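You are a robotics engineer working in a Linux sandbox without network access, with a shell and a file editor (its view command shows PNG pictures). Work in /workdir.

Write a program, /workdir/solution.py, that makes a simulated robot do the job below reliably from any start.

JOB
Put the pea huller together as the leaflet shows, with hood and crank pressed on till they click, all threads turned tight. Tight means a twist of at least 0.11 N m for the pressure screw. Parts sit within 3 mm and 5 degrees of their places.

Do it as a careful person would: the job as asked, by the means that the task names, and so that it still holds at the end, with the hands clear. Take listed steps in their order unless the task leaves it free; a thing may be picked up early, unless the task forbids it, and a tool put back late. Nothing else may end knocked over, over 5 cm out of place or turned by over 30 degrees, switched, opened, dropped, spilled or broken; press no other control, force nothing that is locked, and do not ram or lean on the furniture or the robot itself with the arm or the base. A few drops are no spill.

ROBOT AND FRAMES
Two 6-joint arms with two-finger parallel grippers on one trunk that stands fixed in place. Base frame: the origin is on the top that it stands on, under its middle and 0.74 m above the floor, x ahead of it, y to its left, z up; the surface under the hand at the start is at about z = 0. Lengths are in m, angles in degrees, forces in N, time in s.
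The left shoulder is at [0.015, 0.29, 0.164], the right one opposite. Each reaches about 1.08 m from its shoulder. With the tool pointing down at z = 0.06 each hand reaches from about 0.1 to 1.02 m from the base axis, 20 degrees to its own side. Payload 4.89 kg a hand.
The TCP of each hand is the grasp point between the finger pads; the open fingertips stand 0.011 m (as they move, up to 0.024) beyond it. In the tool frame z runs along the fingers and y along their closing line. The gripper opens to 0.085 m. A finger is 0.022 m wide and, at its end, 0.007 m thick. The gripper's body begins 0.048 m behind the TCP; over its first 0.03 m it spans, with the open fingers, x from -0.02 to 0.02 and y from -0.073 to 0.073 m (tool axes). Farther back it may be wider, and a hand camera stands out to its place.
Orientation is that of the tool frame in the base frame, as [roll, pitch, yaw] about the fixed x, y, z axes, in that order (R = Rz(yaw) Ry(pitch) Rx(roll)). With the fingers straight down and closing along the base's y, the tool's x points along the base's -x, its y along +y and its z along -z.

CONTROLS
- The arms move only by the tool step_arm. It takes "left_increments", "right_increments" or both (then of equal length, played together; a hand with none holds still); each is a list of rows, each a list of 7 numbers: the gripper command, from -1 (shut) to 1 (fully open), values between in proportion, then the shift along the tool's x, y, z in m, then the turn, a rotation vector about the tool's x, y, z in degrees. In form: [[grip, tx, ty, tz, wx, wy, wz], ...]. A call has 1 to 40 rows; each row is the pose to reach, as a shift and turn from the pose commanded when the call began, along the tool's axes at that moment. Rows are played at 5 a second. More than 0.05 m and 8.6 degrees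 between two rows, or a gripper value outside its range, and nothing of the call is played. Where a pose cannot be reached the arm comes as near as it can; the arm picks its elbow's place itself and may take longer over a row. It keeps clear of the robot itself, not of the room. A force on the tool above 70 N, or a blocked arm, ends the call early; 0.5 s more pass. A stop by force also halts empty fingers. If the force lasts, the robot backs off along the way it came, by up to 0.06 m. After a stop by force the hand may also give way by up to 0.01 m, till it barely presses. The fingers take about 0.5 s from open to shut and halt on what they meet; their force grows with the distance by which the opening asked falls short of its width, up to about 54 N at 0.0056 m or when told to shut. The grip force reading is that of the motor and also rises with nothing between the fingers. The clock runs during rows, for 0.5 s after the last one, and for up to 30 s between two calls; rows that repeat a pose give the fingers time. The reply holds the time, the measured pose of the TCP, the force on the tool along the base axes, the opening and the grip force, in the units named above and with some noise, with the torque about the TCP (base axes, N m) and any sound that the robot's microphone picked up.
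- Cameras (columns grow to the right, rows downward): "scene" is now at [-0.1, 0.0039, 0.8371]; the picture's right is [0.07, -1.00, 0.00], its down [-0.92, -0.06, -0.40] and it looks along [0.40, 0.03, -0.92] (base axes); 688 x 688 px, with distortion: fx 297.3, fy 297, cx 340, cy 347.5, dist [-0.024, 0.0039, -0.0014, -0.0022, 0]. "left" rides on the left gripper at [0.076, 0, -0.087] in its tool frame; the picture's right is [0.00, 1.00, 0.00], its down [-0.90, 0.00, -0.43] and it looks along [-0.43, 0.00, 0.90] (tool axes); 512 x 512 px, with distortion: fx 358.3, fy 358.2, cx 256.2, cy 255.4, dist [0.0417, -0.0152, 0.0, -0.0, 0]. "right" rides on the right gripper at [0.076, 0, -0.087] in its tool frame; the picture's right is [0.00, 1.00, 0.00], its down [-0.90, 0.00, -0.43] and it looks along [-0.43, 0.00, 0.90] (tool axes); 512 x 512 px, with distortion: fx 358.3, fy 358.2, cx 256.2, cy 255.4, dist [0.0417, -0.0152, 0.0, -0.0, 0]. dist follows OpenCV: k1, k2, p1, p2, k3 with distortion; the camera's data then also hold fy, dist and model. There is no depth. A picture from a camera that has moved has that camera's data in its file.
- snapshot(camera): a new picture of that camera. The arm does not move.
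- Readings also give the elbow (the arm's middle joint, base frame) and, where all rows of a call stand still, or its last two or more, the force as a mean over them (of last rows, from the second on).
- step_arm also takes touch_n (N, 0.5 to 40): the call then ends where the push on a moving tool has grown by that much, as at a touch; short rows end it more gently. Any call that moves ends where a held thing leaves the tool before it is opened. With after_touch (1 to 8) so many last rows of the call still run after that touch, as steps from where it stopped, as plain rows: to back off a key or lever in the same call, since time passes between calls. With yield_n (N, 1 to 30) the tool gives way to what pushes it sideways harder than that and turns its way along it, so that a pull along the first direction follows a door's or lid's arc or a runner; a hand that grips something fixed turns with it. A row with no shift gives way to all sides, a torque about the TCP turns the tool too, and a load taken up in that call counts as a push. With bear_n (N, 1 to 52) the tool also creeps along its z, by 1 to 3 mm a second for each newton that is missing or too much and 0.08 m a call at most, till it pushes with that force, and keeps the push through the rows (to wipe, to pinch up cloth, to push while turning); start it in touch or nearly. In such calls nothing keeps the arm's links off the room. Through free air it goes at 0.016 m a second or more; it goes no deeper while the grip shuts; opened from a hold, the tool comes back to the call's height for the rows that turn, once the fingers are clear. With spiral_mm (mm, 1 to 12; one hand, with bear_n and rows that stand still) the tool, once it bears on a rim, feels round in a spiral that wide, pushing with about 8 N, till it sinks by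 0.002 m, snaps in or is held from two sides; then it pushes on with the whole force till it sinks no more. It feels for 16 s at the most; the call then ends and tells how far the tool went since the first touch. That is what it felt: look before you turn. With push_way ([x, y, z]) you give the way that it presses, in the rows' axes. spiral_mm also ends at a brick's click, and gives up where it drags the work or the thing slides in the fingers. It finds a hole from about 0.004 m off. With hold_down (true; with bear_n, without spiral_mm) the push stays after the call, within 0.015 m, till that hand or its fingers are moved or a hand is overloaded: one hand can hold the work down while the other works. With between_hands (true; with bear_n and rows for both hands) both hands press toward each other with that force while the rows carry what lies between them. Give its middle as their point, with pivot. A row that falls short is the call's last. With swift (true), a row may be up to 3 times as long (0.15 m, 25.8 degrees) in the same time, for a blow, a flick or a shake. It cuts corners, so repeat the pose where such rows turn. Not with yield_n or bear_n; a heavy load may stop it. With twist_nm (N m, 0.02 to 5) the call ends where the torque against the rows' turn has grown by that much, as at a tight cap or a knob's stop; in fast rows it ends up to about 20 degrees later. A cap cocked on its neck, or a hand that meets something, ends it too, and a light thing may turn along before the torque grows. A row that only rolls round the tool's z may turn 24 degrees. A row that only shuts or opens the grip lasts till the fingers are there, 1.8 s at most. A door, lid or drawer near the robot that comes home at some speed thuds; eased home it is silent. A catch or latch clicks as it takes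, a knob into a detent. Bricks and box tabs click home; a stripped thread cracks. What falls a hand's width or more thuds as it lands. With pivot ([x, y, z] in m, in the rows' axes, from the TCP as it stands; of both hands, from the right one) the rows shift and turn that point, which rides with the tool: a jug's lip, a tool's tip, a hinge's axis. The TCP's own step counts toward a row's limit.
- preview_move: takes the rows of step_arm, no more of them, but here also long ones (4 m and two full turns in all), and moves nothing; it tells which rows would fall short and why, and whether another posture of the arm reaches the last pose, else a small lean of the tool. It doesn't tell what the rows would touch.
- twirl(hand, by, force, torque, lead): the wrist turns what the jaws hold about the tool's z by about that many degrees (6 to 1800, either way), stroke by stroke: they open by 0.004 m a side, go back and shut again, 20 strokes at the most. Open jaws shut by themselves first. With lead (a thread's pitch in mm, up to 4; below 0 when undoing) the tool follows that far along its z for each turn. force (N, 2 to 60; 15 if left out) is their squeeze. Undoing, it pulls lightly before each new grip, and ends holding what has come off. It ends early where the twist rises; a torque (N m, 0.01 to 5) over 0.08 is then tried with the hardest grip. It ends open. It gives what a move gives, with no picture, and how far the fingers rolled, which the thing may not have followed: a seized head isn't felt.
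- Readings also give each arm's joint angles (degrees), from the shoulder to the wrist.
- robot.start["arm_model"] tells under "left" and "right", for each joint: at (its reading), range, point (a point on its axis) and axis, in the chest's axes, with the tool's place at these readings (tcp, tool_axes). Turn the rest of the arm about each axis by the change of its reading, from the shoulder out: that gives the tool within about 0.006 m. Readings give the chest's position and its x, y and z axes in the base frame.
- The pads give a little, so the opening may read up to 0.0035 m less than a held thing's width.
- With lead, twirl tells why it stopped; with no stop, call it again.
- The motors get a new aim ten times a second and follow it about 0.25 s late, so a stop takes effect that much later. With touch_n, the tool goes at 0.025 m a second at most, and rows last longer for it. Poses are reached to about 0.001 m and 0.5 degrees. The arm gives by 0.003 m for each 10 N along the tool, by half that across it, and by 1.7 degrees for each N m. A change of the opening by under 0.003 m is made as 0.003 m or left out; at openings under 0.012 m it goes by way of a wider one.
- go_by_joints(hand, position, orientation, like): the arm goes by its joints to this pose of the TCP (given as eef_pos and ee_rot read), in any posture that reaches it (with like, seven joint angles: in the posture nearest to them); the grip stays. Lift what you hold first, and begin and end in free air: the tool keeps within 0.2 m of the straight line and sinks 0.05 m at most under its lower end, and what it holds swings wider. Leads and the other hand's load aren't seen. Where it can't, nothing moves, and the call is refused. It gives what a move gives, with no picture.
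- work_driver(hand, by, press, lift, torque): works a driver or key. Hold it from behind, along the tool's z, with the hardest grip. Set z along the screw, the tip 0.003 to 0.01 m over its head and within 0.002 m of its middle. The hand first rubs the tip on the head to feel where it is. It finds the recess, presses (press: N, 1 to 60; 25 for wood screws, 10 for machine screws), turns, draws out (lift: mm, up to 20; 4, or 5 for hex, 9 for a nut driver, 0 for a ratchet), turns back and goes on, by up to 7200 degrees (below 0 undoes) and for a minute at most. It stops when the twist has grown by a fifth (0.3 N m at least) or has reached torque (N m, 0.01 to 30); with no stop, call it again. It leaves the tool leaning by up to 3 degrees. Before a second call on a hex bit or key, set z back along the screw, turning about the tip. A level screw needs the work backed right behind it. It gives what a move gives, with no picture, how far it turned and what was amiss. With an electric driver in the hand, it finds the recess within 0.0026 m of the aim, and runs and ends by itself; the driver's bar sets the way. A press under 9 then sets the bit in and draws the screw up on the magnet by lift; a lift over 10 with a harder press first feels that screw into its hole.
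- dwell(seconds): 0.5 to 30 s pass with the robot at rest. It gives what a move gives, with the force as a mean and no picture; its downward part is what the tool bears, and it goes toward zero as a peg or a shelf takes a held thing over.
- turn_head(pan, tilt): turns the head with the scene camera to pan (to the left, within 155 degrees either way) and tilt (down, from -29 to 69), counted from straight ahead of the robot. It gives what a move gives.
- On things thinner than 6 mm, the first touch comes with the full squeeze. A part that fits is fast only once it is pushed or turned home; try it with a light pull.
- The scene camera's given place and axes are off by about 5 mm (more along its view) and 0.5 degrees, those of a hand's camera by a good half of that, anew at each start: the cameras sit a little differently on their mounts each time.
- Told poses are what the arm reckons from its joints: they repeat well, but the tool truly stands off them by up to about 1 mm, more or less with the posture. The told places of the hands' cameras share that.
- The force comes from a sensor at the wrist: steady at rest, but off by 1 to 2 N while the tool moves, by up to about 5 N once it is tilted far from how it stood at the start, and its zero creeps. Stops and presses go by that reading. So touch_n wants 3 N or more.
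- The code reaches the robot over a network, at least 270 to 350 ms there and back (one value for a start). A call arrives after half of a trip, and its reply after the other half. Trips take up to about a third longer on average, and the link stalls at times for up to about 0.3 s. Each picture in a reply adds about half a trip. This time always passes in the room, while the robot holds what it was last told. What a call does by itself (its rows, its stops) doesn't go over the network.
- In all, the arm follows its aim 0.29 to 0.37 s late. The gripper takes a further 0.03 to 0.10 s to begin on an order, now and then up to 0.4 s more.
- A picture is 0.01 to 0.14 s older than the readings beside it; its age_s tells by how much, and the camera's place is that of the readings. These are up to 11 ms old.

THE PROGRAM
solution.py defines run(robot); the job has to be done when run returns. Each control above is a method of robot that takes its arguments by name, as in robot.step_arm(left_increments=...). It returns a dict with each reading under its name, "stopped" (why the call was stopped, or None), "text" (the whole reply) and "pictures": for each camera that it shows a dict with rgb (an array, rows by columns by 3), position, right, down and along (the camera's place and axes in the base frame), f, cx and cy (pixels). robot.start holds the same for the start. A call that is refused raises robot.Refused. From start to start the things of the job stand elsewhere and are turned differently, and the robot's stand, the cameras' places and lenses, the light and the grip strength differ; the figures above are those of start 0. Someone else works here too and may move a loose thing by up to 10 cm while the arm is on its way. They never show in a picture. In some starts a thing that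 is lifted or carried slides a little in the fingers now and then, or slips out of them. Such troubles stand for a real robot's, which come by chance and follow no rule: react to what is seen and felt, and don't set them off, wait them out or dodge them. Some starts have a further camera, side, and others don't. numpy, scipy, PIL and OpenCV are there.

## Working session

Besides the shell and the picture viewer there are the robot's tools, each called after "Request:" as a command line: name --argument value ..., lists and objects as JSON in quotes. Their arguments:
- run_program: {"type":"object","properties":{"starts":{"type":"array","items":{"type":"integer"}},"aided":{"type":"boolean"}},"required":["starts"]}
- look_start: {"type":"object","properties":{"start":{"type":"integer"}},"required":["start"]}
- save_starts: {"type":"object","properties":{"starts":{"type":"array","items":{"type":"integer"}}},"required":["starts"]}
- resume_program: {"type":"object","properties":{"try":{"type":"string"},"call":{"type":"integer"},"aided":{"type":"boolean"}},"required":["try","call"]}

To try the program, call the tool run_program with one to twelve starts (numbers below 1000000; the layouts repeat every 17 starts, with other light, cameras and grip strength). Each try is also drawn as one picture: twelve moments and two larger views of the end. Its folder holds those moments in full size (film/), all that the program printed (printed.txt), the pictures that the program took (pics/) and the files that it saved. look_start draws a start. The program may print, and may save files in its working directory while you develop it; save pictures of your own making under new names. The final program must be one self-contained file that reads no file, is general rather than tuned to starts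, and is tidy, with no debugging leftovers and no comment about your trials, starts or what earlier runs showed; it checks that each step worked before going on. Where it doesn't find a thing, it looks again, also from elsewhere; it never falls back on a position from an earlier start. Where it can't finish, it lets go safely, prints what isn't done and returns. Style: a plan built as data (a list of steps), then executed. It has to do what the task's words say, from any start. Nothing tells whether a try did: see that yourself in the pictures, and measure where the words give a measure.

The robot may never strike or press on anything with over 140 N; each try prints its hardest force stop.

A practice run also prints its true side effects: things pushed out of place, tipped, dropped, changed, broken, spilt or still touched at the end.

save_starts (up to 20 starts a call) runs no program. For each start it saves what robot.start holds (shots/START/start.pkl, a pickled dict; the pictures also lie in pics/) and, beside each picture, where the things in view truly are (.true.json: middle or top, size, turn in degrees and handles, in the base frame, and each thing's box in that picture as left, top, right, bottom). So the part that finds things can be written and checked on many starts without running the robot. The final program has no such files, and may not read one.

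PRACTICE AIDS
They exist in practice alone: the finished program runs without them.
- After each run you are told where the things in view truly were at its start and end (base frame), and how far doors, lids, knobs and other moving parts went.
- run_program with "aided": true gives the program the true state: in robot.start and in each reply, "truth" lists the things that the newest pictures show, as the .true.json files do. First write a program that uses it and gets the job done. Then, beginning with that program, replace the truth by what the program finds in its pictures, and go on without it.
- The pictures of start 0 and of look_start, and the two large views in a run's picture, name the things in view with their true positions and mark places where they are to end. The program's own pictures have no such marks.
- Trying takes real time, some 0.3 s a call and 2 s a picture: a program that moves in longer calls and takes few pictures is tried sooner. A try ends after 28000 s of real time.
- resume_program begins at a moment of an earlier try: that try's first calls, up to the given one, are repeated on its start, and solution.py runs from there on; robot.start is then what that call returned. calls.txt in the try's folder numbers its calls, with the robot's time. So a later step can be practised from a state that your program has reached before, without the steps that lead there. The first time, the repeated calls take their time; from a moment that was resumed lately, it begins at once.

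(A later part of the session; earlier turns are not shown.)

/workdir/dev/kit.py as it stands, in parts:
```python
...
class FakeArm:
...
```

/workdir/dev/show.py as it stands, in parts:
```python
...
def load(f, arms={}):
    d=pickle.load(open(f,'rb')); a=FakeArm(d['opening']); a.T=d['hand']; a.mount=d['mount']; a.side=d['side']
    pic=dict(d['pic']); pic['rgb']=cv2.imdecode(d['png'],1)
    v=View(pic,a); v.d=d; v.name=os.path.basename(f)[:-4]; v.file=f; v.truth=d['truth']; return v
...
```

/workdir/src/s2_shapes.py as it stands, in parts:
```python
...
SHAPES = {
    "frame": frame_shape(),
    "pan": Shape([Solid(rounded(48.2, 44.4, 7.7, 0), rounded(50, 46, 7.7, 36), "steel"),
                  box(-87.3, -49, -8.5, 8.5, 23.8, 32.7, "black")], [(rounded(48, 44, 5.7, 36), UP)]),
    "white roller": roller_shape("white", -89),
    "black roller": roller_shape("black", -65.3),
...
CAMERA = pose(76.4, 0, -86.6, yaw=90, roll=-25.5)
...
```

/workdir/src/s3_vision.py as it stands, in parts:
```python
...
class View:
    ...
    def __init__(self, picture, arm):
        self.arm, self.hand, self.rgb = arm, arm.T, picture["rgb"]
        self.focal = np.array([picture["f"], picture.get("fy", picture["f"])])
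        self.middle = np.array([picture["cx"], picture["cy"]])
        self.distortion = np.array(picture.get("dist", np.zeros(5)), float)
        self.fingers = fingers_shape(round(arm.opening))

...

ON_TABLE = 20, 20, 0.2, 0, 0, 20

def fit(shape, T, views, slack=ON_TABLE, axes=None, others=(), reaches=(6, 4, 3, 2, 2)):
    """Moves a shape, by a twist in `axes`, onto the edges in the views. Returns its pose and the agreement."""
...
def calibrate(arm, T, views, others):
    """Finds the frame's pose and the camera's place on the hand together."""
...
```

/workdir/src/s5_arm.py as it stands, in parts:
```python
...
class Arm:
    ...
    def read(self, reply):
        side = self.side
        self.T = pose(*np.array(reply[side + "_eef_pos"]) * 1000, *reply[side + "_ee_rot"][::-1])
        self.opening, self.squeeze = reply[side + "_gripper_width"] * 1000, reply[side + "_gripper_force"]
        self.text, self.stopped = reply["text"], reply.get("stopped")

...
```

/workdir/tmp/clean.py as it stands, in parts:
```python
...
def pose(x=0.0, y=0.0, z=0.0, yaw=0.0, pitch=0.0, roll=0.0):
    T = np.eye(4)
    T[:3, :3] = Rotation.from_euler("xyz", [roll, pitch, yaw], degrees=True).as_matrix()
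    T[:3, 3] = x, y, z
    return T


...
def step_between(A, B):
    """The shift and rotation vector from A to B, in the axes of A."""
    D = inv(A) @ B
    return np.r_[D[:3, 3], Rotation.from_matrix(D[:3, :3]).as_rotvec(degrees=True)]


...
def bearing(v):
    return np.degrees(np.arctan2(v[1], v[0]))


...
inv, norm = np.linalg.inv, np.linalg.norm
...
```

```bash
cd /workdir && cat src/s6_job.py dev/aided.py dev/hook.py dev/kit.py dev/show.py build.sh
```

```text
# ---------------------------------------------------------------- how the parts are held

Grip = namedtuple("Grip", "T width opening cost")


def pinches(point, looks, width, opening, depth, leans=(0, -15, 15, -30, 30)):
    """Grips, in a part's own frame, that pinch it at a point with the fingertips `depth` beyond that."""
    return [Grip(tool(*point, look, lean) @ pose(z=depth - fingertip(width)), width, opening, cost + abs(lean) / 15)
            for look, cost in looks.items() for lean in leans]


Kind = namedtuple("Kind", "grips turns")
ROLLER_GRIPS = pinches((0, 0, 0), {90: 0, -90: 0}, 30, 48, 7.5)
KINDS = {
    "pan": Kind(pinches((-71, 0, 28), {180: 0, 0: 0.7}, 17, 36, 12), (0,)),
    "white roller": Kind(ROLLER_GRIPS, (0,)),
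    "black roller": Kind(ROLLER_GRIPS, (0, 180)),
    "block": Kind(pinches((0, 0, 22), {0: 0, 180: 0}, 20.8, 36, 7), (0, 180)),
    "chute": Kind(pinches((-24, 0, 30), {0: 0, 180: 0}, 12, 32, 6.5), (0,)),
    "hood": Kind(pinches((0, 0, 17), {90: 0, -90: 0}, 56, 74, 9), (0, 180)),
    "screw": Kind(pinches((0, 0, 22), dict.fromkeys(range(0, 360, 20), 0), 25.5, 44, 7.5, (0,)), range(0, 360, 90)),
    "crank": Kind(pinches((55, -50, 0), {90: 0}, 20, 36, 7, (0, 15)), (0,)),
}


class Thing:
    def __init__(self, kind, T):
        self.kind, self.shape, self.T, self.fitted = kind, SHAPES[kind], T, False


# ---------------------------------------------------------------- the job

SURVEY = {"right": [tool(330, -540, 330), tool(330, -180, 330), tool(150, -130, 330)],
          "left": [tool(330, 400, 330), tool(330, 90, 330), tool(150, 130, 330)]}
FRAME_VIEWS = (0, 0, 230), (-90, 20, 250), (90, 20, 250), (0, -10, 380)
Choice = namedtuple("Choice", "arm grip goal")


class Job:
    def __init__(self, robot):
        self.arms = [Arm(robot, side) for side in SURVEY]
        self.arm, self.things, self.views, self.frames = None, [], [], {}

    # -------- the scene

    def bodies(self, *but):
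        return [(thing.shape, thing.T) for thing in self.things if thing not in but]

    def free_height(self, hanging=25):
        top = max([apply(thing.T, thing.shape.corners)[:, 2].max() for thing in self.things if thing.fitted] + [140])
        return top + 30 + hanging

    def use(self, arm):
        for other in self.arms:
            if other is not arm:
                other.park()
        self.arm = arm

    def look(self):
        self.views.append(self.arm.look())
        return self.views[-1]

    def visit(self, T):
        self.arm.travel(T, self.free_height())
        return self.look()

    def survey(self):
        for arm in self.arms:
            self.use(arm)
            arm.asked_opening = arm.WIDEST
            for T in SURVEY[arm.side]:
                arm.travel(T, 330)
                self.look()
            self.measure_frame()
        self.take_stock()

    def measure_frame(self):
        """Views of the frame from three sides tell where it stands for this arm, and how its camera sits."""
        arm, frame = self.arm, self.find_frame()
        views = []
        for look, lean, distance in FRAME_VIEWS:
            T = frame.T @ tool(-30, 0, 70, look, lean) @ CAMERA @ pose(0, 0.25 * distance, -distance) @ inv(CAMERA)
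            if arm.can_follow(arm.route(arm.aim, T, self.free_height())):
                views.append(self.visit(T))
        self.frames[arm], agreed = calibrate(arm, frame.T, views, self.bodies(frame))
        if len(views) < 2 or agreed < 0.5:
            raise Trouble("the frame could not be measured")
        frame.T = self.frames[arm]

    # -------- fetching a part

    def room(self, T, grip, bodies):
        return min(clearance(shape, T, bodies) for shape in (fingers_shape(round(grip.opening)), CAMERA_CASE))

    def choose(self, part, step):
        """The best arm and grip that can both pick the part up and bring it to its place."""
        kind, bodies, options = KINDS[part.kind], self.bodies(part) + [(ROBOT, np.eye(4))], []
        for grip in kind.grips:
            pick = part.T @ grip.T
            room = self.room(pick, grip, bodies)
            for turn in kind.turns if room > 1 else ():
                for arm in self.arms:
                    goal = self.frames[arm] @ step.seat @ pose(yaw=turn)
                    strains = [arm.strain(T) for T in (pick, goal @ grip.T)]
                    if max(strains) <= 1:
                        cost = grip.cost + 2 * sum(strains) + 4 / room + 0.5 * (arm is not self.arm)
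                        options.append((cost + abs(arm.posture(goal @ grip.T)[2]) / 400, Choice(arm, grip, goal)))
        options.sort(key=lambda option: option[0])
        for arm in dict.fromkeys(choice.arm for _, choice in options):
            for _, (_, grip, goal) in [option for option in options if option[1].arm is arm][:12]:
                if self.room(goal @ grip.T, grip._replace(opening=grip.width + 10), bodies) < 0.5:
                    continue
                self.use(arm)
                pick, height = part.T @ grip.T, self.free_height(50)
                way = [self.beside(goal, offset) @ grip.T for offset in (*step.way, (0, 0, 0))]
                if arm.can_follow(arm.route(arm.aim, pick, height) + arm.route(pick, way[0], height)[1:] + way[1:]):
                    return Choice(arm, grip, goal)
        raise Trouble(f"no grip reaches the {part.kind}")

    def beside(self, T, offset):
        """T, shifted along the frame's axes."""
        return pose(*self.frames[self.arm][:3, :3] @ offset) @ T

    def pick(self, part, grip):
        """Looks at the part twice on the way down, grips it and lifts it."""
        arm = self.arm
        arm.asked_opening = arm.WIDEST
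        self.relocate(part, self.visit(part.T @ grip.T @ pose(z=-110)))
        arm.asked_opening = grip.opening + 10
        arm.go(part.T @ grip.T @ pose(z=-45))
        self.relocate(part, self.look())
        arm.asked_opening = grip.opening
        T = part.T @ grip.T
        arm.go(T @ pose(z=-38), within=0.8)
        if arm.feel(T, 8, pace=5) > 2:
            raise Trouble(f"the fingers met something over the {part.kind}")
        arm.grip(0)
        if abs(arm.opening - grip.width) > 3:
            raise Trouble(f"the fingers did not close on the {part.kind}")
        held = self.in_hand(part, inv(arm.T) @ part.T)
        arm.go(pose(z=30) @ arm.aim, pace=10, within=4)
        return held

    def in_hand(self, part, held):
        arm = self.arm
        if arm.opening < 5:
            raise Trouble(f"the {part.kind} slipped out")
        T, agreed = fit(part.shape, arm.T @ held, [self.look()], (2, 0.5, 2, 0.3, 3, 0.5), arm.T)
        return held

    def bring(self, part, step, goal, held):
        """Carries the part along the step's way and lowers it till it rests."""
        arm = self.arm
        way = [self.beside(goal, offset) for offset in step.way]
        arm.travel(way[0] @ inv(held), self.free_height(50))
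        held = self.in_hand(part, held)
        for T in way:
            arm.go(T @ inv(held), pace=20, within=0.6 if T is way[-1] else 1.5)
        inward = -unit(np.array(step.way[-1], float))
        left = arm.feel(self.beside(goal, 3 * inward) @ inv(held), step.force) - 3
        print(f"   {part.kind}: {left:.1f} mm short")
        if left > step.short:
            raise Trouble(f"the {part.kind} stopped {left:.1f} mm short of its place")
        part.T, part.fitted = goal, True

    def let_go(self, opening):
        arm = self.arm
        arm.grip(opening)
        arm.go(pose(z=45) @ arm.T, pace=15, within=4)

    def press(self, T, way):
        """Pushes with the shut fingers, harder and harder, till the part snaps home."""
        arm = self.arm
        arm.go(self.beside(T, -8 * way), within=0.8)
        if arm.feel(self.beside(T, 4 * way), 5, pace=2) < 1:
            raise Trouble("there was nothing to press on")
        for force in 16, 24, 32, 40, 46, 52, 52:
            arm.bear(self.frames[arm][:3, :3] @ way, force)
            snapped = "heard: snap" in arm.text or "click" in arm.text
            if snapped:
                break
        arm.play(line(arm.T, self.beside(arm.T, -(10 + force / 3) * way), pace=8))
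        if not snapped:
            raise Trouble("no click was heard")

    # -------- the ways to finish a step

    def set_down(self, part, grip):
        self.let_go(grip.width + 12)

    def snap_hood(self, part, grip):
        self.let_go(grip.opening)
        self.arm.grip(0)
        self.press(part.T @ pose(z=26 + fingertip(0) - grip.T[2, 3]) @ grip.T, np.array([0, 0, -1.0]))

    def tighten(self, part, grip):
        arm = self.arm
        for _ in range(5):
            arm.twirl(1440, TORQUE, PITCH)
            if "twist" in arm.text:
                break
        print("   screw", arm.T[:3, 3] - (part.T @ grip.T)[:3, 3])
        self.let_go(grip.opening)

    def snap_crank(self, part, grip):
        """Lets the crank down by its handle till it hangs, then presses the hub home."""
        arm, frame, start = self.arm, self.frames[self.arm], self.arm.T
        arc = [self.beside(start, (55 * np.cos(a) - 55, 0, -55 * np.sin(a))) for a in np.radians(np.arange(5, 91, 5))]
        arm.follow(arc[:6])
        arm.grip(24)
        arm.follow(arc[6:] + arc[-1:] * 3)
        arm.grip(36)
        part.T = part.T @ pose(pitch=90)
        T = frame @ tool(0, -107, 96, 90)
        arm.go(self.beside(T, (0, -16, -20)))
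        arm.grip(0)
        self.press(T, np.array([0, 1.0, 0]))

    def perform(self, step):
        part = self.find(step.kind)
        _, grip, goal = self.choose(part, step)
        held = self.pick(part, grip)
        self.bring(part, step, goal, held)
        step.finish(self, part, grip)
        self.inspect(part)

    def inspect(self, part):
        self.arm.asked_opening = self.arm.WIDEST
        self.arm.go(pose(z=60) @ self.arm.aim)
        self.look()


TORQUE, PITCH = 0.2, 2.0
Step = namedtuple("Step", "kind seat way finish force short", defaults=(Job.set_down, 8, 2.5))
PLAN = [
    Step("pan", pose(-68, 0, 8), [(-30, 0, 140), (-30, 0, 16), (0, 0, 14)], force=5),
    Step("white roller", pose(0, 0, 80), [(0, 0, 68)]),
    Step("black roller", pose(0, 0, 110), [(0, 0, 38)]),
    Step("block", pose(0, -57, 116), [(0, 0, 26)]),
    Step("block", pose(0, 57, 116), [(0, 0, 26)]),
    Step("chute", pose(-34, 0, 67.5), [(0, 0, 26)]),
    Step("hood", pose(0, 0, 128), [(0, 0, 26)], Job.snap_hood, short=3.5),
    Step("screw", pose(0, -57, 147), [(0, 0, 14)], Job.tighten, 4, 8),
    Step("screw", pose(0, 57, 147), [(0, 0, 14)], Job.tighten, 4, 8),
    Step("crank", pose(0, -71, 80), [(0, -26, 0)], Job.snap_crank, 6, 4),
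]


def run(robot):
    job = Job(robot)
    job.survey()
    for step in PLAN:
        job.perform(step)
    job.arm.park()


def truth_pose(t, rest=None):
    kind = NAMES[t['name']]; c = np.array(t['centre']) * 1000; yaw = t['yaw']
    yaw += {'crank': 0, 'screw holder': 0, 'screw': 0}.get(kind, 90)
    if 'roller' in kind and kind != 'roller rest': yaw = rest if rest is not None else 0
    return kind, pose(*c, yaw) @ pose(*-SHAPES[kind].centre)
def find_frame(self):
    if not self.things:
        best = None
        for v in self.views:
            t = v.tone; mask = (t[..., 1] < -0.35).astype(np.uint8)
            pts = np.array([[x, y, 0.] for x in range(-120, 45, 8) for y in range(-70, 71, 10)])
            for x in range(140, 380, 6):
                for y in range(-200, 200, 6):
                    uv = v.project(pts + (x, y, 8)).round().astype(int); ok = np.all((uv >= 0) & (uv < 512), 1)
                    s = mask[uv[ok, 1], uv[ok, 0]].sum() - 1e-3 * x
                    if best is None or s > best[0]: best = s, x, y
        cands = [fit(SHAPES['frame'], pose(best[1] + dx, best[2] + dy), self.views, reaches=(10, 8, 6, 4, 3, 2, 2)) for dx in (-10, 0, 10) for dy in (-8, 8)]
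        self.things.append(Thing('frame', max(cands, key=lambda c: c[1])[0])); self.things[0].fitted = True
    return self.things[0]
def take_stock(self):
    seen = {(t['name'], tuple(t['centre'])): t for v in self.views for t in v.truth}
    rest = [t['yaw'] + 90 for t in seen.values() if t['name'] == 'roller rest']
    for t in seen.values():
        kind, T = truth_pose(t, rest[0] if rest else None)
        if not any(x.kind == kind and apart(x.T, T)[0] < 15 for x in self.things): self.things.append(Thing(kind, T))
    print('stock', [(x.kind, x.T[:3, 3]) for x in self.things])
def find(self, kind):
    return next(x for x in self.things if x.kind == kind and not x.fitted)
def relocate(self, part, view):
    c = [truth_pose(t, bearing(part.T[:2, 0]))[1] for t in view.truth if NAMES[t['name']] == part.kind]
    T = min(c, key=lambda T: apart(T, part.T)[0])
    if apart(T, part.T)[0] > 4: print('!! MOVED', part.kind, part.T[:3, 3], T[:3, 3]); part.T = T
    slack = (20, 20, 0.2, 0, 0, 0 if part.kind == 'screw' else 20)
    part.T, ag = fit(part.shape, part.T, [view], slack, others=self.bodies(part))
Job.find_frame, Job.take_stock, Job.find, Job.relocate = find_frame, take_stock, find, relocate


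# ======== development hooks
import pickle, time, traceback
np.set_printoptions(precision=1, suppress=True, linewidth=200)
LOG = {'n': 0, 'truth': [], 'all': {}, 'tag': 'survey', 'job': None, 't0': time.time()}
NAMES = {'pea pan': 'pan', 'white drive roller': 'white roller', 'black rubber roller': 'black roller', 'bearing block': 'block', 'feed chute': 'chute',
         'huller hood': 'hood', 'pressure screw': 'screw', 'huller crank': 'crank', 'huller leaflet': 'leaflet', 'roller rest': 'roller rest', 'screw holder': 'screw holder'}
class Spy:
    def __init__(s, robot): s.r = robot; s.start = robot.start; s.Refused = robot.Refused; s.calls = 0
    def __getattr__(s, name):
        def call(**kw):
            s.calls += 1
            r = getattr(s.r, name)(**kw)
            if name == 'snapshot':
                LOG['truth'] = r.get('truth') or []; LOG['pic'] = r['pictures'][kw['camera']]
            elif name == 'preview_move':
                print(f'[{s.calls}] preview', r['text'][:230].replace('\n', ' '))
            else:
                h = kw.get('hand') or ('left' if 'left_increments' in kw else 'right')
                extra = [l[:150] for l in r['text'].split('\n') if not l.startswith(('left_', 'right_', 'clock', 'chest', 'head', 'left joints', 'right joints'))]
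                opts = {k: v for k, v in kw.items() if 'increments' not in k and k not in ('hand', 'push_way')}
                print(f"[{s.calls}] {r['clock']:.0f}s {h[0]} n{len(kw.get(h + '_increments', ()))} {opts or ''} {np.array(r[h + '_eef_pos']) * 1000} {np.array(r[h + '_ee_rot'])} F{np.array(r[h + '_wrist_force'])} w{r[h + '_gripper_width'] * 1000:.1f}/{r[h + '_gripper_force']:.0f}", *extra)
            return r
        return call
_look = Arm.look
def look(self):
    v = _look(self); job = LOG['job']; LOG['n'] += 1
    pic = {k: x for k, x in LOG['pic'].items() if k != 'rgb'}
    v.name = name = f"v{LOG['n']:03d}_{LOG['tag']}"
    pickle.dump({'pic': pic, 'png': cv2.imencode('.png', v.rgb)[1], 'truth': LOG['truth'], 'side': self.side, 'hand': self.T, 'opening': self.opening, 'mount': self.mount,
                 'things': [(t.kind, t.T, t.fitted) for t in job.things], 'frame': job.frames.get(self)}, open(name + '.pkl', 'wb'))
    v.truth = LOG['truth']
    print('  VIEW', name)
    return v
Arm.look = look
def tagged(name):
    f = getattr(Job, name)
    def g(self, *a, **k):
        old = LOG['tag']; kind = next((x.kind for x in a if hasattr(x, 'kind')), '')
        LOG['tag'] = name + ('_' + kind.replace(' ', '') if kind else ''); print('>>', LOG['tag'], f"real {time.time() - LOG['t0']:.0f}")
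        try: return f(self, *a, **k)
        finally: LOG['tag'] = old
    setattr(Job, name, g)
for n in ('measure_frame', 'pick', 'in_hand', 'inspect', 'choose', 'bring', 'find', 'recover', 'put_down'):
    if hasattr(Job, n): tagged(n)
_init = Job.__init__
def init(self, robot): LOG['job'] = self; _init(self, robot)
Job.__init__ = init
_fit = fit
def fit(shape, T, views, *a, **k):
    U, ag = _fit(shape, T, views, *a, **k)
    if LOG.get('loud', True): print('  fit', [n for n, s in SHAPES.items() if s is shape], U[:3, 3], f'{bearing(U[:2, 0]):.1f}', 'moved', step_between(T, U), f'agree {ag:.2f}')
    return U, ag
_run = run
def run(robot):
    try: _run(Spy(robot))
    except Exception: traceback.print_exc(); print(traceback.format_exc())
    job = LOG['job']
    for a in job.arms: print('mount', a.side, step_between(CAMERA, a.mount), step_between(np.eye(4), job.frames[a]) if a in job.frames else None)
    print('real', round(time.time() - LOG['t0']), 'cpu', round(time.process_time()))
import sys, os, glob, pickle
W='/workdir/'
exec(''.join(open(W+f'src/{n}.py').read() for n in ('s1_geometry','s2_shapes','s3_vision')+(('s4_finding',) if os.path.exists(W+'src/s4_finding.py') else ())))
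np.set_printoptions(precision=2, suppress=True, linewidth=200)
class FakeArm:
    def __init__(s, opening=85): s.opening=opening; s.mount_error=np.eye(4); s.told_mount=CAMERA
def draw(v, items, scale=1.5, crop=None, gain=1.3, flip=False, text=None, others=(), centre=None):
    img=cv2.resize(np.clip(v.rgb[:,:,::-1]*gain,0,255).astype(np.uint8),None,fx=scale,fy=scale,interpolation=cv2.INTER_CUBIC)
    allp=[]
    for k,it in enumerate(items):
        sh,T=it[:2]; col=it[2] if len(it)>2 else (255,0,255)
        idx=sh.outline(apply(inv(T),v.T[:3,3])); P=apply(T,sh.points[idx]); allp.append(v.project(P))
        if sh is not v.fingers: P=P[v.shows(apply(T,sh.points[idx]+0.7*sh.outward[idx]),others)]
        for p in (v.project(P)+0.5)*scale-0.5: cv2.circle(img,(int(round(p[0]*8)),int(round(p[1]*8))),6,col,-1,cv2.LINE_AA,3)
    if crop:
        uv=allp[0] if centre is None else np.array([centre]); c=((uv.min(0)+uv.max(0))/2).clip(0,511)*scale
        img=cv2.getRectSubPix(img,crop,(float(int(c[0]))+0.5,float(int(c[1]))+0.5))
    if flip: img=np.ascontiguousarray(img[::-1,::-1])
    if text: cv2.putText(img,text,(4,14),0,0.45,(0,255,255),1,cv2.LINE_AA)
    return img
def sheet(ims,out=W+'tmp/a.jpg',cols=3):
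    ims=list(ims)
    while len(ims)%cols: ims.append(ims[0]*0)
    cv2.imwrite(out,np.vstack([np.hstack(ims[r:r+cols]) for r in range(0,len(ims),cols)]),[1,90])
from kit import *
import argparse
def load(f, arms={}):
    d=pickle.load(open(f,'rb')); a=FakeArm(d['opening']); a.T=d['hand']; a.mount=d['mount']; a.side=d['side']
    pic=dict(d['pic']); pic['rgb']=cv2.imdecode(d['png'],1)
    v=View(pic,a); v.d=d; v.name=os.path.basename(f)[:-4]; v.file=f; v.truth=d['truth']; return v
if __name__=='__main__':
    a=argparse.ArgumentParser(); a.add_argument('files',nargs='+'); a.add_argument('-c',type=int,default=4); a.add_argument('-s',type=float,default=0.9); a.add_argument('-g',type=float,default=1.2); a.add_argument('-n',action='store_true'); a=a.parse_args()
    ims=[]
    for f in a.files:
        v=load(f); ims.append(draw(v,[] if a.n else [(SHAPES[k],T) for k,T,_ in v.d['things']],a.s,gain=a.g,flip=True,text=f.split('/')[-2][:14]+' '+v.name))
    sheet(ims,cols=min(a.c,len(ims)))
#!/bin/bash
cd /workdir
cat src/s[0-9]_*.py > tmp/clean.py
cat tmp/clean.py "$@" > solution.py
python3 -c "import solution" && echo built
```

```bash
cd /workdir && ls runs runs/012* runs/012*/* | head -80; cat dev/e4.py dev/e5.py | head -120; cat runs/012*/printed.txt | cut -c1-220 | tail -50
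```

```text
runs/012_start0/calls.txt
runs/012_start0/film.png
runs/012_start0/printed.txt
runs/012_start0/solution.py
runs/012_start0/v001_survey.pkl
runs/012_start0/v002_survey.pkl
runs/012_start0/v003_survey.pkl
runs/012_start0/v004_measure_frame.pkl
runs/012_start0/v005_measure_frame.pkl
runs/012_start0/v006_measure_frame.pkl
runs/012_start0/v007_measure_frame.pkl
runs/012_start0/v008_survey.pkl
runs/012_start0/v009_survey.pkl
runs/012_start0/v010_survey.pkl
runs/012_start0/v011_measure_frame.pkl
runs/012_start0/v012_measure_frame.pkl
runs/012_start0/v013_measure_frame.pkl
runs/012_start0/v014_measure_frame.pkl
runs/012_start0/v015_pick_pan.pkl
runs/012_start0/v016_pick_pan.pkl
runs/012_start0/v017_in_hand_pan.pkl
runs/012_start0/v018_in_hand_pan.pkl

runs:
002_start0
003_start0
004_start0
005_start0
006_start0
007_start0
008_start0
009_start0
010_start0
012_start0

runs/012_start0:
calls.txt
film
film.png
pics
printed.txt
solution.py
v001_survey.pkl
v002_survey.pkl
v003_survey.pkl
v004_measure_frame.pkl
v005_measure_frame.pkl
v006_measure_frame.pkl
v007_measure_frame.pkl
v008_survey.pkl
v009_survey.pkl
v010_survey.pkl
v011_measure_frame.pkl
v012_measure_frame.pkl
v013_measure_frame.pkl
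v014_measure_frame.pkl
v015_pick_pan.pkl
v016_pick_pan.pkl
v017_in_hand_pan.pkl
v018_in_hand_pan.pkl

runs/012_start0/film:
00_0s.png
01_15s.png
02_28s.png
03_33s.png
04_48s.png
05_60s.png
06_75s.png
07_89s.png
08_104s.png
09_109s.png
10_121s.png
11_132s.png

runs/012_start0/pics:
000_left.json
000_left.png
000_right.json
000_right.png
BASE = {'left': np.array([0.06, 0.42]), 'right': np.array([0.06, -0.42])}
def polar_path(b, h, p, yaw, start=None):
    p0, R0 = b.pose(h) if start is None else start
    y0 = np.degrees(np.arctan2(-R0[1, 0], -R0[0, 0]))
    d0, d1 = p0[:2] - BASE[h], np.array(p[:2]) - BASE[h]
    a0, a1 = np.degrees(np.arctan2(d0[1], d0[0])), np.degrees(np.arctan2(d1[1], d1[0]))
    r0, r1 = np.hypot(*d0), np.hypot(*d1)
    s = 1 if h == 'left' else -1
    h0, h1 = a0 + s * np.degrees(np.arcsin(min(1, 0.134 / r0))), a1 + s * np.degrees(np.arcsin(min(1, 0.134 / r1)))
    w = lambda a: (a + 180) % 360 - 180
    y0 = h0 + w(y0 - h0); y1 = h1 + w(yaw - h1)
    n = int(max(abs(a1 - a0) / 7, abs(y1 - y0) / 8, np.linalg.norm([np.radians(a1 - a0) * max(r0, r1), r1 - r0, p[2] - p0[2]]) / 0.045)) + 1
    out = []
    for t in np.arange(1, n + 1) / n:
        a, r = np.radians(a0 + (a1 - a0) * t), r0 + (r1 - r0) * t
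        out.append((np.array([BASE[h][0] + r * np.cos(a), BASE[h][1] + r * np.sin(a), p0[2] + (p[2] - p0[2]) * t]), rz(y0 + (y1 - y0) * t) @ DOWN))
    return out
def torows(b, h, path, g=None):
    p0, R0 = b.pose(h); rows = []; prev = np.zeros(3)
    for p, R in path:
        w = Rot.from_matrix(R0.T @ R).as_rotvec(degrees=True)
        n = np.linalg.norm(w)
        if n > 1 and np.linalg.norm(w - 360 * w / n - prev) < np.linalg.norm(w - prev): w = w - 360 * w / n
        prev = w
        rows.append([float(v) for v in (b.grip[h] if g is None else g, *(R0.T @ (p - p0)), *w)])
    return rows
def travel(b, h, p, yaw):
    path = polar_path(b, h, p, yaw)
    while path:
        b.last = b.r.step_arm(**{h + '_increments': torows(b, h, path[:20])}); path = path[20:]
    print(h, b.pose(h)[0], p, b.last[h + '_joint angles'], b.last[h + '_elbow'], b.last['stopped'])
def probe(b, h, p, yaw, g=-0.1, top=0.25):
    path = polar_path(b, h, [p[0], p[1], top], yaw)
    path = path[::-1][::3][::-1] + [(np.array(p), rz(yaw) @ DOWN)]
    t = b.r.preview_move(**{h + '_increments': torows(b, h, path, g)})['text']
    if 'every row' in t: return '.'
    return ('O' if 'other arm' in t else 'B' if 'body' in t else 'S' if 'itself' in t else '?') 
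def run(robot):
    b = Bot(robot)
    travel(b, 'left', [0.06 - 0.33, 0.42 + 0.36, 0.38], 140)
    travel(b, 'right', [0.3, 0.0, 0.25], 0)
    b.snap('scene', 'scene')
    print('far arm round the left base; columns yaw offset of look direction from direction toward the base')
    for ang in (-120, -90, -60, -30, 0, 20):
        for r in (0.12, 0.14, 0.16, 0.19, 0.22):
            p = [0.06 + r * np.cos(np.radians(ang)), 0.42 + r * np.sin(np.radians(ang)), 0.035]
            print(ang, r, np.round(p, 3), ''.join(probe(b, 'right', p, ang + 180 + o) for o in (0, 45, 90, 135, 180, 225, 270, 315)))
    print('own base')
    for z in (0.025, 0.06, 0.12, 0.18, 0.25):
        print(z, [''.join(probe(b, 'right', [0.06 + r * 0.866, -0.42 + r * 0.5, z], y, top=z+0.01) for y in (30, 120, -60)) for r in (0.19, 0.2, 0.21, 0.22, 0.23, 0.24, 0.26)])
    print('mast')
    for x in (0.0, 0.04, 0.08, 0.12, 0.16):
        print(x, [''.join(probe(b, 'right', [x, y, 0.03], yaw) for yaw in (0, 90, -90, 170)) for y in (-0.16, -0.12, -0.08, -0.04, 0.0, 0.06, 0.12, 0.18)])
def run(robot):
    L, R = Arm(robot, 'left'), Arm(robot, 'right')
    R.park()
    g = tool(mm(-71, 0, 39), 0)
    pick(L, pose((0.2658, 0.1618, 0), 4.13) @ g, 45, 'pan')
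    P = F @ pose(mm(-67.7, 0, 8)) @ g
    L.travel(up(pose(mm(-15, 0, 0)) @ P, 0.22)); L.line(pose(mm(-15, 0, 18)) @ P); L.exact(pose(mm(0, 0, 16)) @ P); L.snap('pan_above')
    L.line(pose(mm(0, 0, -4)) @ P, step=0.002, touch_n=5, tag='seat'); L.snap('pan_seat'); leave(L, 40, 'pan')
    L.park()
    g = tool(mm(0, 0, 16), 90)
    pick(R, pose((0.3014, -0.2382, 0.023), -4.5) @ g, 50, 'white')
    seat(R, F @ pose(mm(0, 0, 81)) @ g, 'white', 68); leave(R, 44, 'white')
    pick(R, pose((0.3648, -0.2433, 0.023), -4.8) @ g, 50, 'black')
    seat(R, F @ pose(mm(0, 0, 111)) @ g, 'black', 38); leave(R, 44, 'black')
    g = tool(mm(0, 0, 39), 0)
    pick(R, pose((0.4281, -0.2825, 0), 69.5) @ g, 45, 'block1')
    seat(R, F @ pose(mm(0, -57, 117)) @ g, 'block1', 25); leave(R, 34, 'block1')
    R.park()
    g = tool(mm(0, 0, 39), 0)
    pick(L, pose((0.213, -0.363, 0), 21 - 180) @ g, 45, 'block2')
    seat(L, F @ pose(mm(0, 57, 117)) @ g, 'block2', 25); leave(L, 34, 'block2')
    L.park()
    g = tool(mm(-24, 0, 47.5), 180)
    pick(R, pose((0.2436, 0.3469, 0), 187.5) @ g, 40, 'chute', 0.2)
    seat(R, F @ pose(mm(-34, 0, 68)) @ g, 'chute', 24); leave(R, 30, 'chute')
    R.travel(tool([0.27, -0.05, 0.3], 90, 15)); R.snap('v1')
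    R.park()
    g = tool(mm(0, 0, 28), -90)
    pick(L, pose((0.3924, 0.3425, 0), -4.16) @ g, 76, 'hood')
  fit ['pan'] [265.7 162.6  -1.1] 4.4 moved [-0.1 -0.1 -0.4 -0.1  0.  -0.1] agree 0.86
[56] 118s l n5  [194.8 157.   69.5] [179.6   0.2   4.5] F[-0.1 -0.1 -1.4] w17.9/54
>> bring_pan real 84
[57] 121s l n12  [120.1  -0.9 187.2] [179.8   0.    0.1] F[ 0.2  0.  -1. ] w17.9/54
>> in_hand_pan real 87
  VIEW v018_in_hand_pan
  fit ['pan'] [190.8  -0.1 146.2] 0.1 moved [-0.2  0.  -0.4 -0.1 -0.1 -0. ] agree 0.86
[59] 123s l n2  [120.1  -0.8 187. ] [179.8   0.    0.1] F[ 0.2  0.2 -0.7] w17.9/54
[60] 125s l n8  [119.8  -1.   63.5] [179.8   0.    0.1] F[-0.1 -0.1 -1.2] w17.9/54
[61] 127s l n3  [150.7  -0.9  61. ] [179.8   0.    0.1] F[-0.8  0.7 -1.6] w17.9/54
[62] 128s l n2  [150.6  -1.   61.7] [179.8   0.    0.1] F[-0.6  0.3 -1.2] w17.9/54
[63] 130s l n6 {'touch_n': 5} [150.6  -1.5  53.9] [179.5   0.2   0.4] F[-0.3  0.4 -1.5] w17.9/53 stopped in row 5 (left hand): the force on the tool changed by as much as was asked; the commanded pose now lies on the row
[64] 132s l n4 {'touch_n': 5} [150.6  -1.7  53.7] [179.5   0.2   0.4] F[ 0.   0.3 -0.9] w17.9/54 stopped in row 3 (left hand): the force on the tool changed by as much as was asked; the commanded pose now lies on the row
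   pan: 6.0 mm short
Traceback (most recent call last):
  File "solution.py", line 870, in run
    try: _run(Spy(robot))
         ~~~~^^^^^^^^^^^^
  File "solution.py", line 775, in run
    job.perform(step)
    ~~~~~~~~~~~^^^^^^
  File "solution.py", line 745, in perform
    self.bring(part, step, goal, held)
    ~~~~~~~~~~^^^^^^^^^^^^^^^^^^^^^^^^
  File "solution.py", line 855, in g
    try: return f(self, *a, **k)
                ~^^^^^^^^^^^^^^^
  File "solution.py", line 685, in bring
    raise Trouble(f"the {part.kind} stopped {left:.1f} mm short of its place")
<run_path>.Trouble: the pan stopped 6.0 mm short of its place
Traceback (most recent call last):
  File "solution.py", line 870, in run
    try: _run(Spy(robot))
         ~~~~^^^^^^^^^^^^
  File "solution.py", line 775, in run
    job.perform(step)
    ~~~~~~~~~~~^^^^^^
  File "solution.py", line 745, in perform
    self.bring(part, step, goal, held)
    ~~~~~~~~~~^^^^^^^^^^^^^^^^^^^^^^^^
  File "solution.py", line 855, in g
    try: return f(self, *a, **k)
                ~^^^^^^^^^^^^^^^
  File "solution.py", line 685, in bring
    raise Trouble(f"the {part.kind} stopped {left:.1f} mm short of its place")
<run_path>.Trouble: the pan stopped 6.0 mm short of its place

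mount right [-0.4 -1.2 -3.6 -0.1  0.1 -0.1] [290.7  -0.5  -1.   -0.    0.    0.1]
mount left [-0.  -2.  -0.  -0.2  0.3 -0.4] [289.4  -0.1  -1.   -0.    0.    0.3]
real 97 cpu 4
```

View /workdir/start0/pics/000_scene.png

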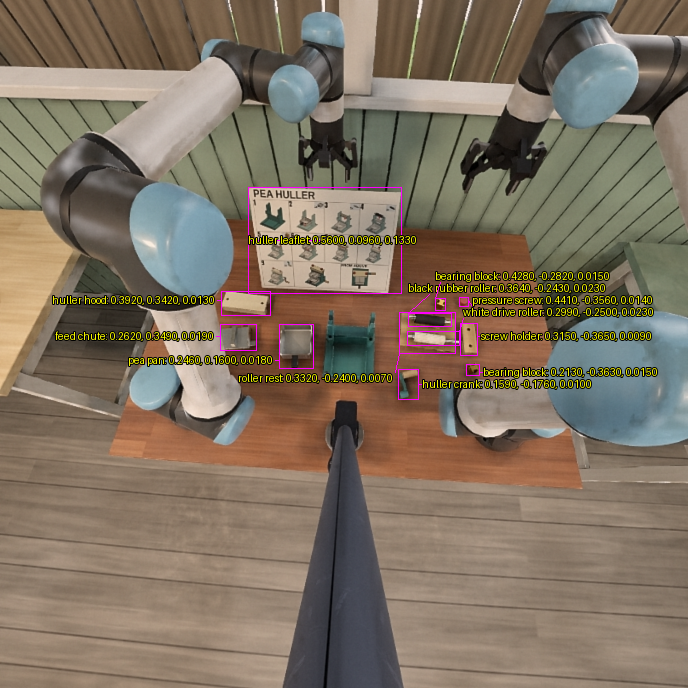

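```bash
cd /workdir/dev && python3 show.py ../runs/012_start0/v00[1-3]*.pkl ../runs/012_start0/v00[8-9]*.pkl ../runs/012_start0/v010*.pkl -c 3 -s 1.2 -n
```

```text
(no output)
```

View /workdir/tmp/a.jpg

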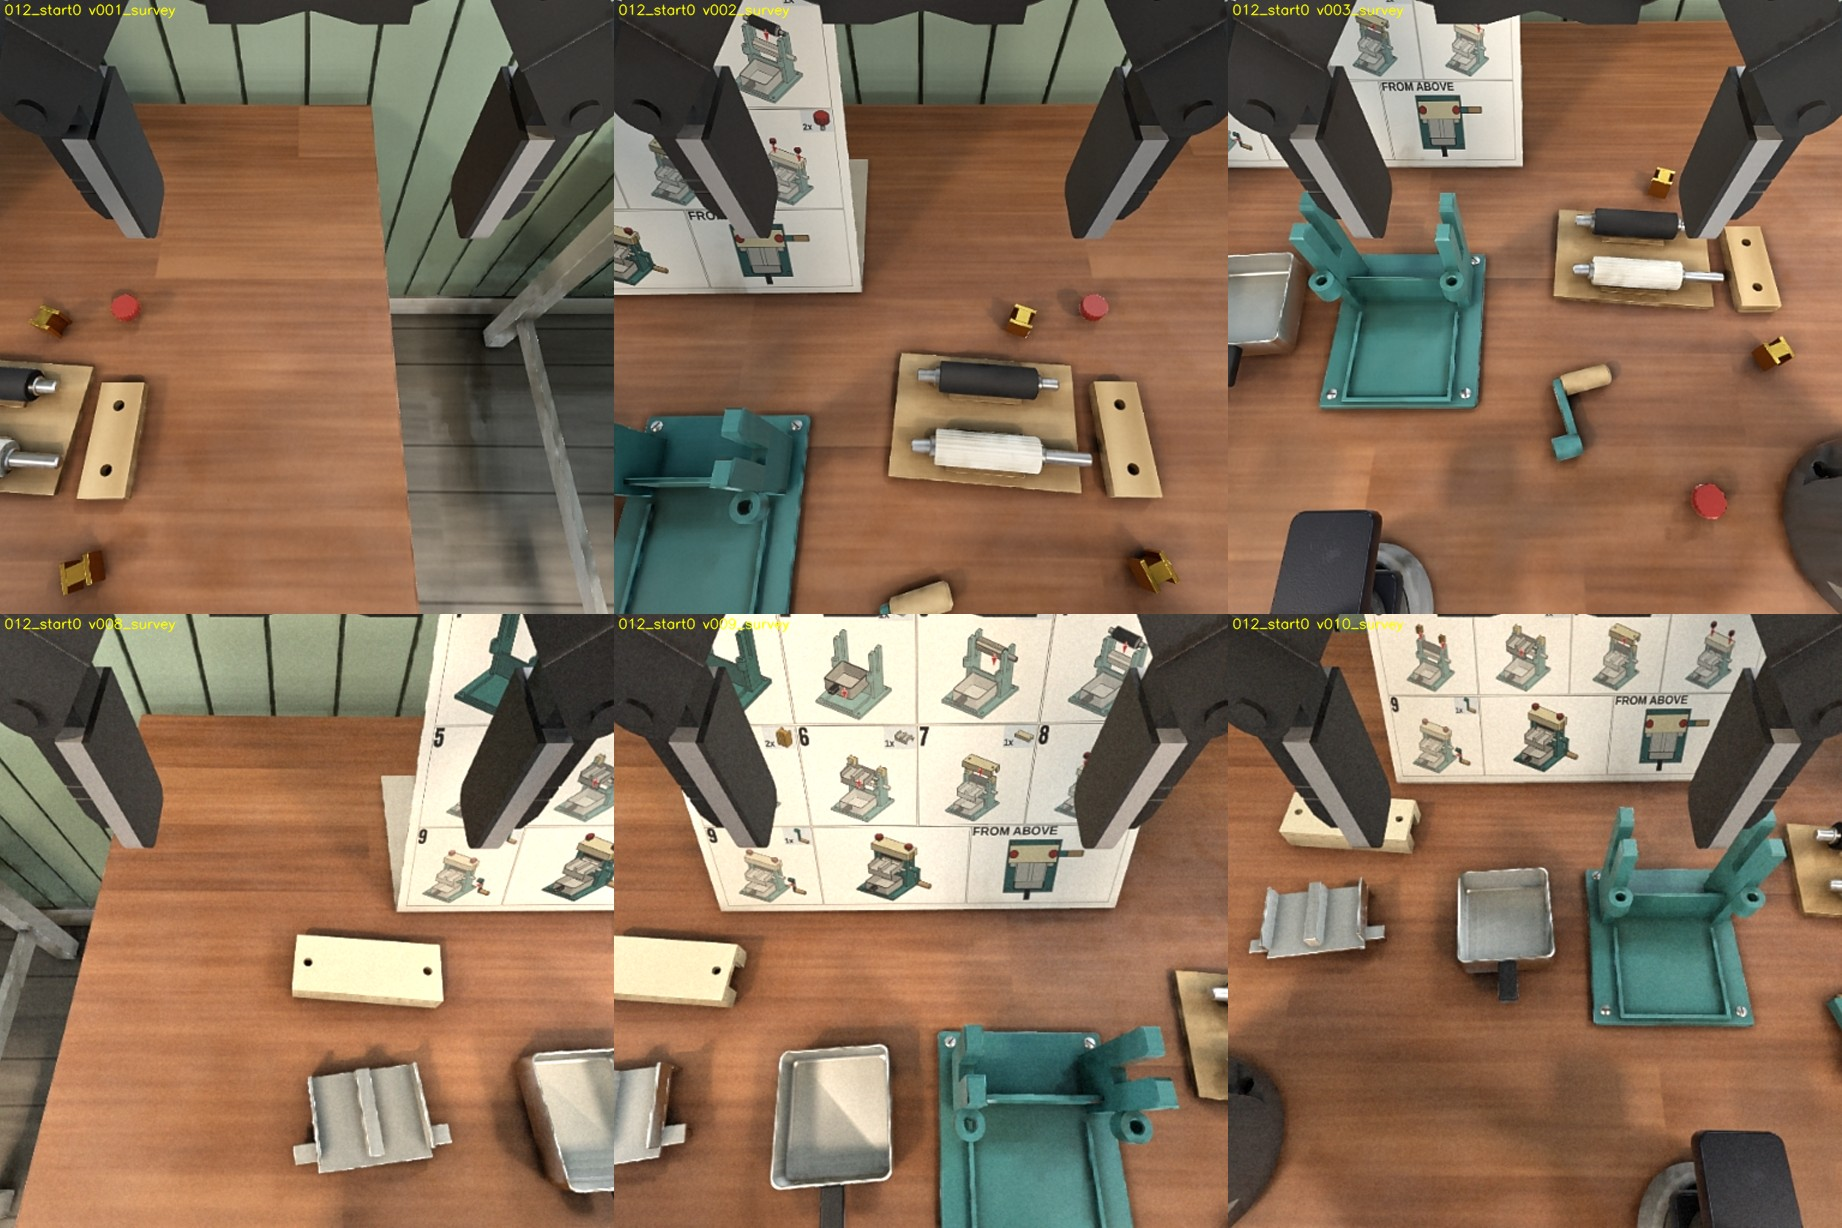

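```bash
cd /workdir/dev && cat > t4.py <<'E'
from show import *
for f in sorted(glob.glob('../runs/012_start0/v*.pkl')):
    v=load(f); p=v.d['pic']
    C=np.eye(4); C[:3,:3]=np.c_[p['right'],p['down'],p['along']]; C[:3,3]=np.array(p['position'])*1000
    print(v.name.ljust(20), v.d['side'].ljust(5), v.hand[:3,3], round(bearing(v.hand[:2,1])-90), step_between(CAMERA, inv(v.hand)@C), C[:3,3]-(v.hand@CAMERA)[:3,3], p.get('age_s'))
print(p)
E
python3 t4.py
```

```text
v001_survey          right [ 330.2 -539.5  329.6] 0 [-0.25 -0.15  0.19 -0.13 -0.06  0.05] [-0.05 -0.25 -0.23] 0.04
v002_survey          right [ 329.9 -179.6  330.1] 0 [ 0.05  0.   -0.   -0.14 -0.05  0.05] [-0.    0.05  0.  ] 0.028
v003_survey          right [ 150.  -130.2  329.9] 0 [ 0.1  -0.25  0.18 -0.05 -0.14  0.03] [-0.15  0.1  -0.27] 0.049
v004_measure_frame   right [214.8  -1.3 301.6] 0 [ 0.4   0.02  0.31 -0.06 -0.11  0.03] [ 0.15  0.4  -0.27] 0.035
v005_measure_frame   right [261.6 132.7 288.7] -90 [-0.05  0.13  0.03 -0.04  0.03  0.17] [-0.05 -0.11  0.08] 0.03
v006_measure_frame   right [ 262.1 -135.9  288.9] -270 [ 0.08  0.03 -0.02  0.04 -0.13 -0.09] [-0.08  0.01  0.03] 0.027
v007_measure_frame   right [251.1  -1.1 460.6] 0 [-0.24 -0.12  0.22 -0.09 -0.05  0.08] [-0.05 -0.25 -0.24] 0.053
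v008_survey          left  [330.4 400.5 329.7] 0 [ 0.63  0.78  0.22 -0.1  -0.12  0.  ] [0.8  0.63 0.13] 0.051
v009_survey          left  [330.5  90.4 330.7] 0 [ 0.43  0.7   0.04 -0.09 -0.1   0.01] [0.65 0.43 0.27] 0.052
v010_survey          left  [150.9 130.4 330. ] 0 [ 0.63  0.84  0.21 -0.07 -0.1   0.01] [0.85 0.63 0.17] 0.04
v011_measure_frame   left  [214.   -0.6 301.3] 0 [ 0.33  0.52 -0.05 -0.07 -0.1   0.01] [0.45 0.33 0.27] 0.041
v012_measure_frame   left  [260.7 133.7 288.7] -90 [ 0.31 -0.02 -0.81 -0.01  0.09  0.11] [0.31 0.59 0.55] 0.027
v013_measure_frame   left  [ 260.9 -135.1  288.8] -270 [-0.45  0.45 -0.15  0.1  -0.12 -0.06] [0.45 0.21 0.43] 0.047
v014_measure_frame   left  [251.    0.1 460.5] 0 [ 0.3   0.21  0.   -0.07 -0.04  0.08] [0.2  0.31 0.05] 0.052
v015_pick_pan        left  [193.7 156.3 150.2] -176 [-0.5  -0.32 -0.04  0.17  0.08  0.13] [ 0.28  0.52 -0.1 ] 0.022
v016_pick_pan        left  [194.6 156.8  85.3] -176 [-0.49 -0.03 -0.16  0.18  0.05  0.14] [0.06 0.5  0.13] 0.052
v017_in_hand_pan     left  [195.3 156.6  40. ] -175 [-0.81 -0.24 -0.38  0.07  0.03  0.12] [0.32 0.84 0.23] 0.027
v018_in_hand_pan     left  [120.1  -0.9 187.2] -180 [-0.56 -0.09 -0.05  0.12  0.03  0.11] [0.1  0.56 0.  ] 0.024
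{'position': array([0.2 , 0.  , 0.27]), 'right': array([ 0., -1.,  0.]), 'down': array([-0.9 ,  0.  ,  0.43]), 'along': array([-0.43, -0.  , -0.9 ]), 'f': 358.3, 'cx': 256.2, 'cy': 255.4, 'fy': 358.2, 'dist': array([ 0.04, -0.02,  0.  , -0.  ,  0.  ]), 'model': 'radial', 'age_s': 0.024}
```

```bash
cd /workdir && python3 - <<'E'
import re
p='src/s3_vision.py'; s=open(p).read()
s=s.replace('''        self.arm, self.hand, self.rgb = arm, arm.T, picture["rgb"]
''','''        self.arm, self.hand, self.rgb = arm, arm.T.copy(), picture["rgb"]
        self.hand[:3, :3] = Rotation.from_matrix(
            np.c_[picture["right"], picture["down"], picture["along"]] @ CAMERA[:3, :3].T).as_matrix()
''')
s=s.replace("ON_TABLE = 20, 20, 0.2, 0, 0, 20","ON_TABLE = 20, 20, 0, 0, 0, 20")
open(p,'w').write(s)
p='dev/aided.py'; s=open(p).read()
s=s.replace("(20, 20, 0.2, 0, 0,","(20, 20, 0, 0, 0,")
open(p,'w').write(s)
p='dev/hook.py'; s=open(p).read()
s=s.replace("traceback.print_exc(); print(traceback.format_exc())","print('EXC', traceback.format_exc()[-900:])")
open(p,'w').write(s)
E
cd dev && cat > t5.py <<'E'
from show import *
for side in ('right','left'):
    vs=[load(f) for f in sorted(glob.glob('../runs/012_start0/v*measure*.pkl'))]; vs=[v for v in vs if v.d['side']==side]
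    arm=FakeArm(); arm.mount=CAMERA
    for v in vs: v.arm=arm
    T,ag=calibrate(arm,pose(290,0,0),vs,[])
    print(side,step_between(np.eye(4),T),step_between(CAMERA,arm.mount),ag)
    for v in vs:
        U,a=fit(SHAPES['frame'],T,[v],reaches=(3,2,2,1.5)); print('   ',step_between(T,U),a)
E
python3 t5.py; python3 -c "
import pickle
d=pickle.load(open('/workdir/runs/012_start0/v016_pick_pan.pkl','rb')); print(d['truth']); print(repr(d['pic']['right'].tolist()), d['pic']['position'].tolist())"
```

```text
right [291.32  -0.8   -0.    -0.    -0.    -0.05] [ 0.17  0.36 -4.3  -0.   -0.   -0.01] 0.8970227837483605
    [ 0.03  0.02  0.   -0.    0.    0.02] 0.9579311927701182
    [-0.07 -0.01  0.   -0.   -0.   -0.03] 0.8614124126126056
    [-0.05 -0.1  -0.   -0.   -0.   -0.01] 0.8720464273960747
    [ 0.19  0.01 -0.    0.    0.   -0.02] 0.9315860166671934
left [290.14  -0.56   0.    -0.     0.     0.09] [ 0.6  -0.55 -0.63 -0.12  0.2  -0.24] 0.890820799331292
    [-0.11  0.08  0.   -0.    0.    0.01] 0.9517079136230886
    [-0.01 -0.18  0.   -0.   -0.   -0.05] 0.8498372760420634
    [ 0.1   0.02 -0.   -0.    0.    0.01] 0.8491209251989918
    [ 0.07 -0.05 -0.    0.    0.   -0.05] 0.9378403582114051
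[{'name': 'pea pan', 'centre': [0.246, 0.16, 0.018], 'size': [0.092, 0.138, 0.036], 'yaw': -86.0, 'tilt': 0, 'foot_top_z': [0.0, 0.036]}, {'name': 'white drive roller', 'centre': [0.299, -0.25, 0.023], 'size': [0.03, 0.03, 0.156], 'yaw': 70.0, 'tilt': 90, 'foot_top_z': [0.008, 0.038]}, {'name': 'black rubber roller', 'centre': [0.364, -0.243, 0.023], 'size': [0.03, 0.03, 0.132], 'yaw': 11.0, 'tilt': 90, 'foot_top_z': [0.008, 0.038]}, {'name': 'bearing block', 'centre': [0.213, -0.363, 0.015], 'size': [0.021, 0.022, 0.03], 'yaw': 111.0, 'tilt': 0, 'foot_top_z': [0.0, 0.03]}, {'name': 'bearing block', 'centre': [0.428, -0.282, 0.015], 'size': [0.021, 0.022, 0.03], 'yaw': -21.0, 'tilt': 0, 'foot_top_z': [0.0, 0.03]}, {'name': 'feed chute', 'centre': [0.262, 0.349, 0.019], 'size': [0.128, 0.071, 0.038], 'yaw': 98.0, 'tilt': 0, 'foot_top_z': [0.0, 0.038]}, {'name': 'huller hood', 'centre': [0.392, 0.342, 0.013], 'size': [0.14, 0.056, 0.026], 'yaw': 86.0, 'tilt': 0, 'foot_top_z': [0.0, 0.026]}, {'name': 'pressure screw', 'centre': [0.081, -0.276, 0.014], 'size': [0.026, 0.026, 0.028], 'yaw': -21.0, 'tilt': 0, 'foot_top_z': [0.0, 0.028]}, {'name': 'pressure screw', 'centre': [0.441, -0.356, 0.014], 'size': [0.026, 0.026, 0.028], 'yaw': 170.0, 'tilt': 0, 'foot_top_z': [0.0, 0.028]}, {'name': 'huller crank', 'centre': [0.159, -0.176, 0.01], 'size': [0.075, 0.02, 0.072], 'yaw': 15.0, 'tilt': 90, 'foot_top_z': [0.0, 0.02]}, {'name': 'huller leaflet', 'centre': [0.56, 0.096, 0.133], 'size': [0.42, 0.193, 0.265], 'yaw': -89.0, 'tilt': 0, 'foot_top_z': [0.0, 0.265]}, {'name': 'roller rest', 'centre': [0.332, -0.24, 0.007], 'size': [0.17, 0.116, 0.013], 'yaw': -94.0, 'tilt': 0, 'foot_top_z': [0.0, 0.013]}]
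[0.0767, -0.9971, -0.0017] [0.271, 0.163, 0.1719]
```

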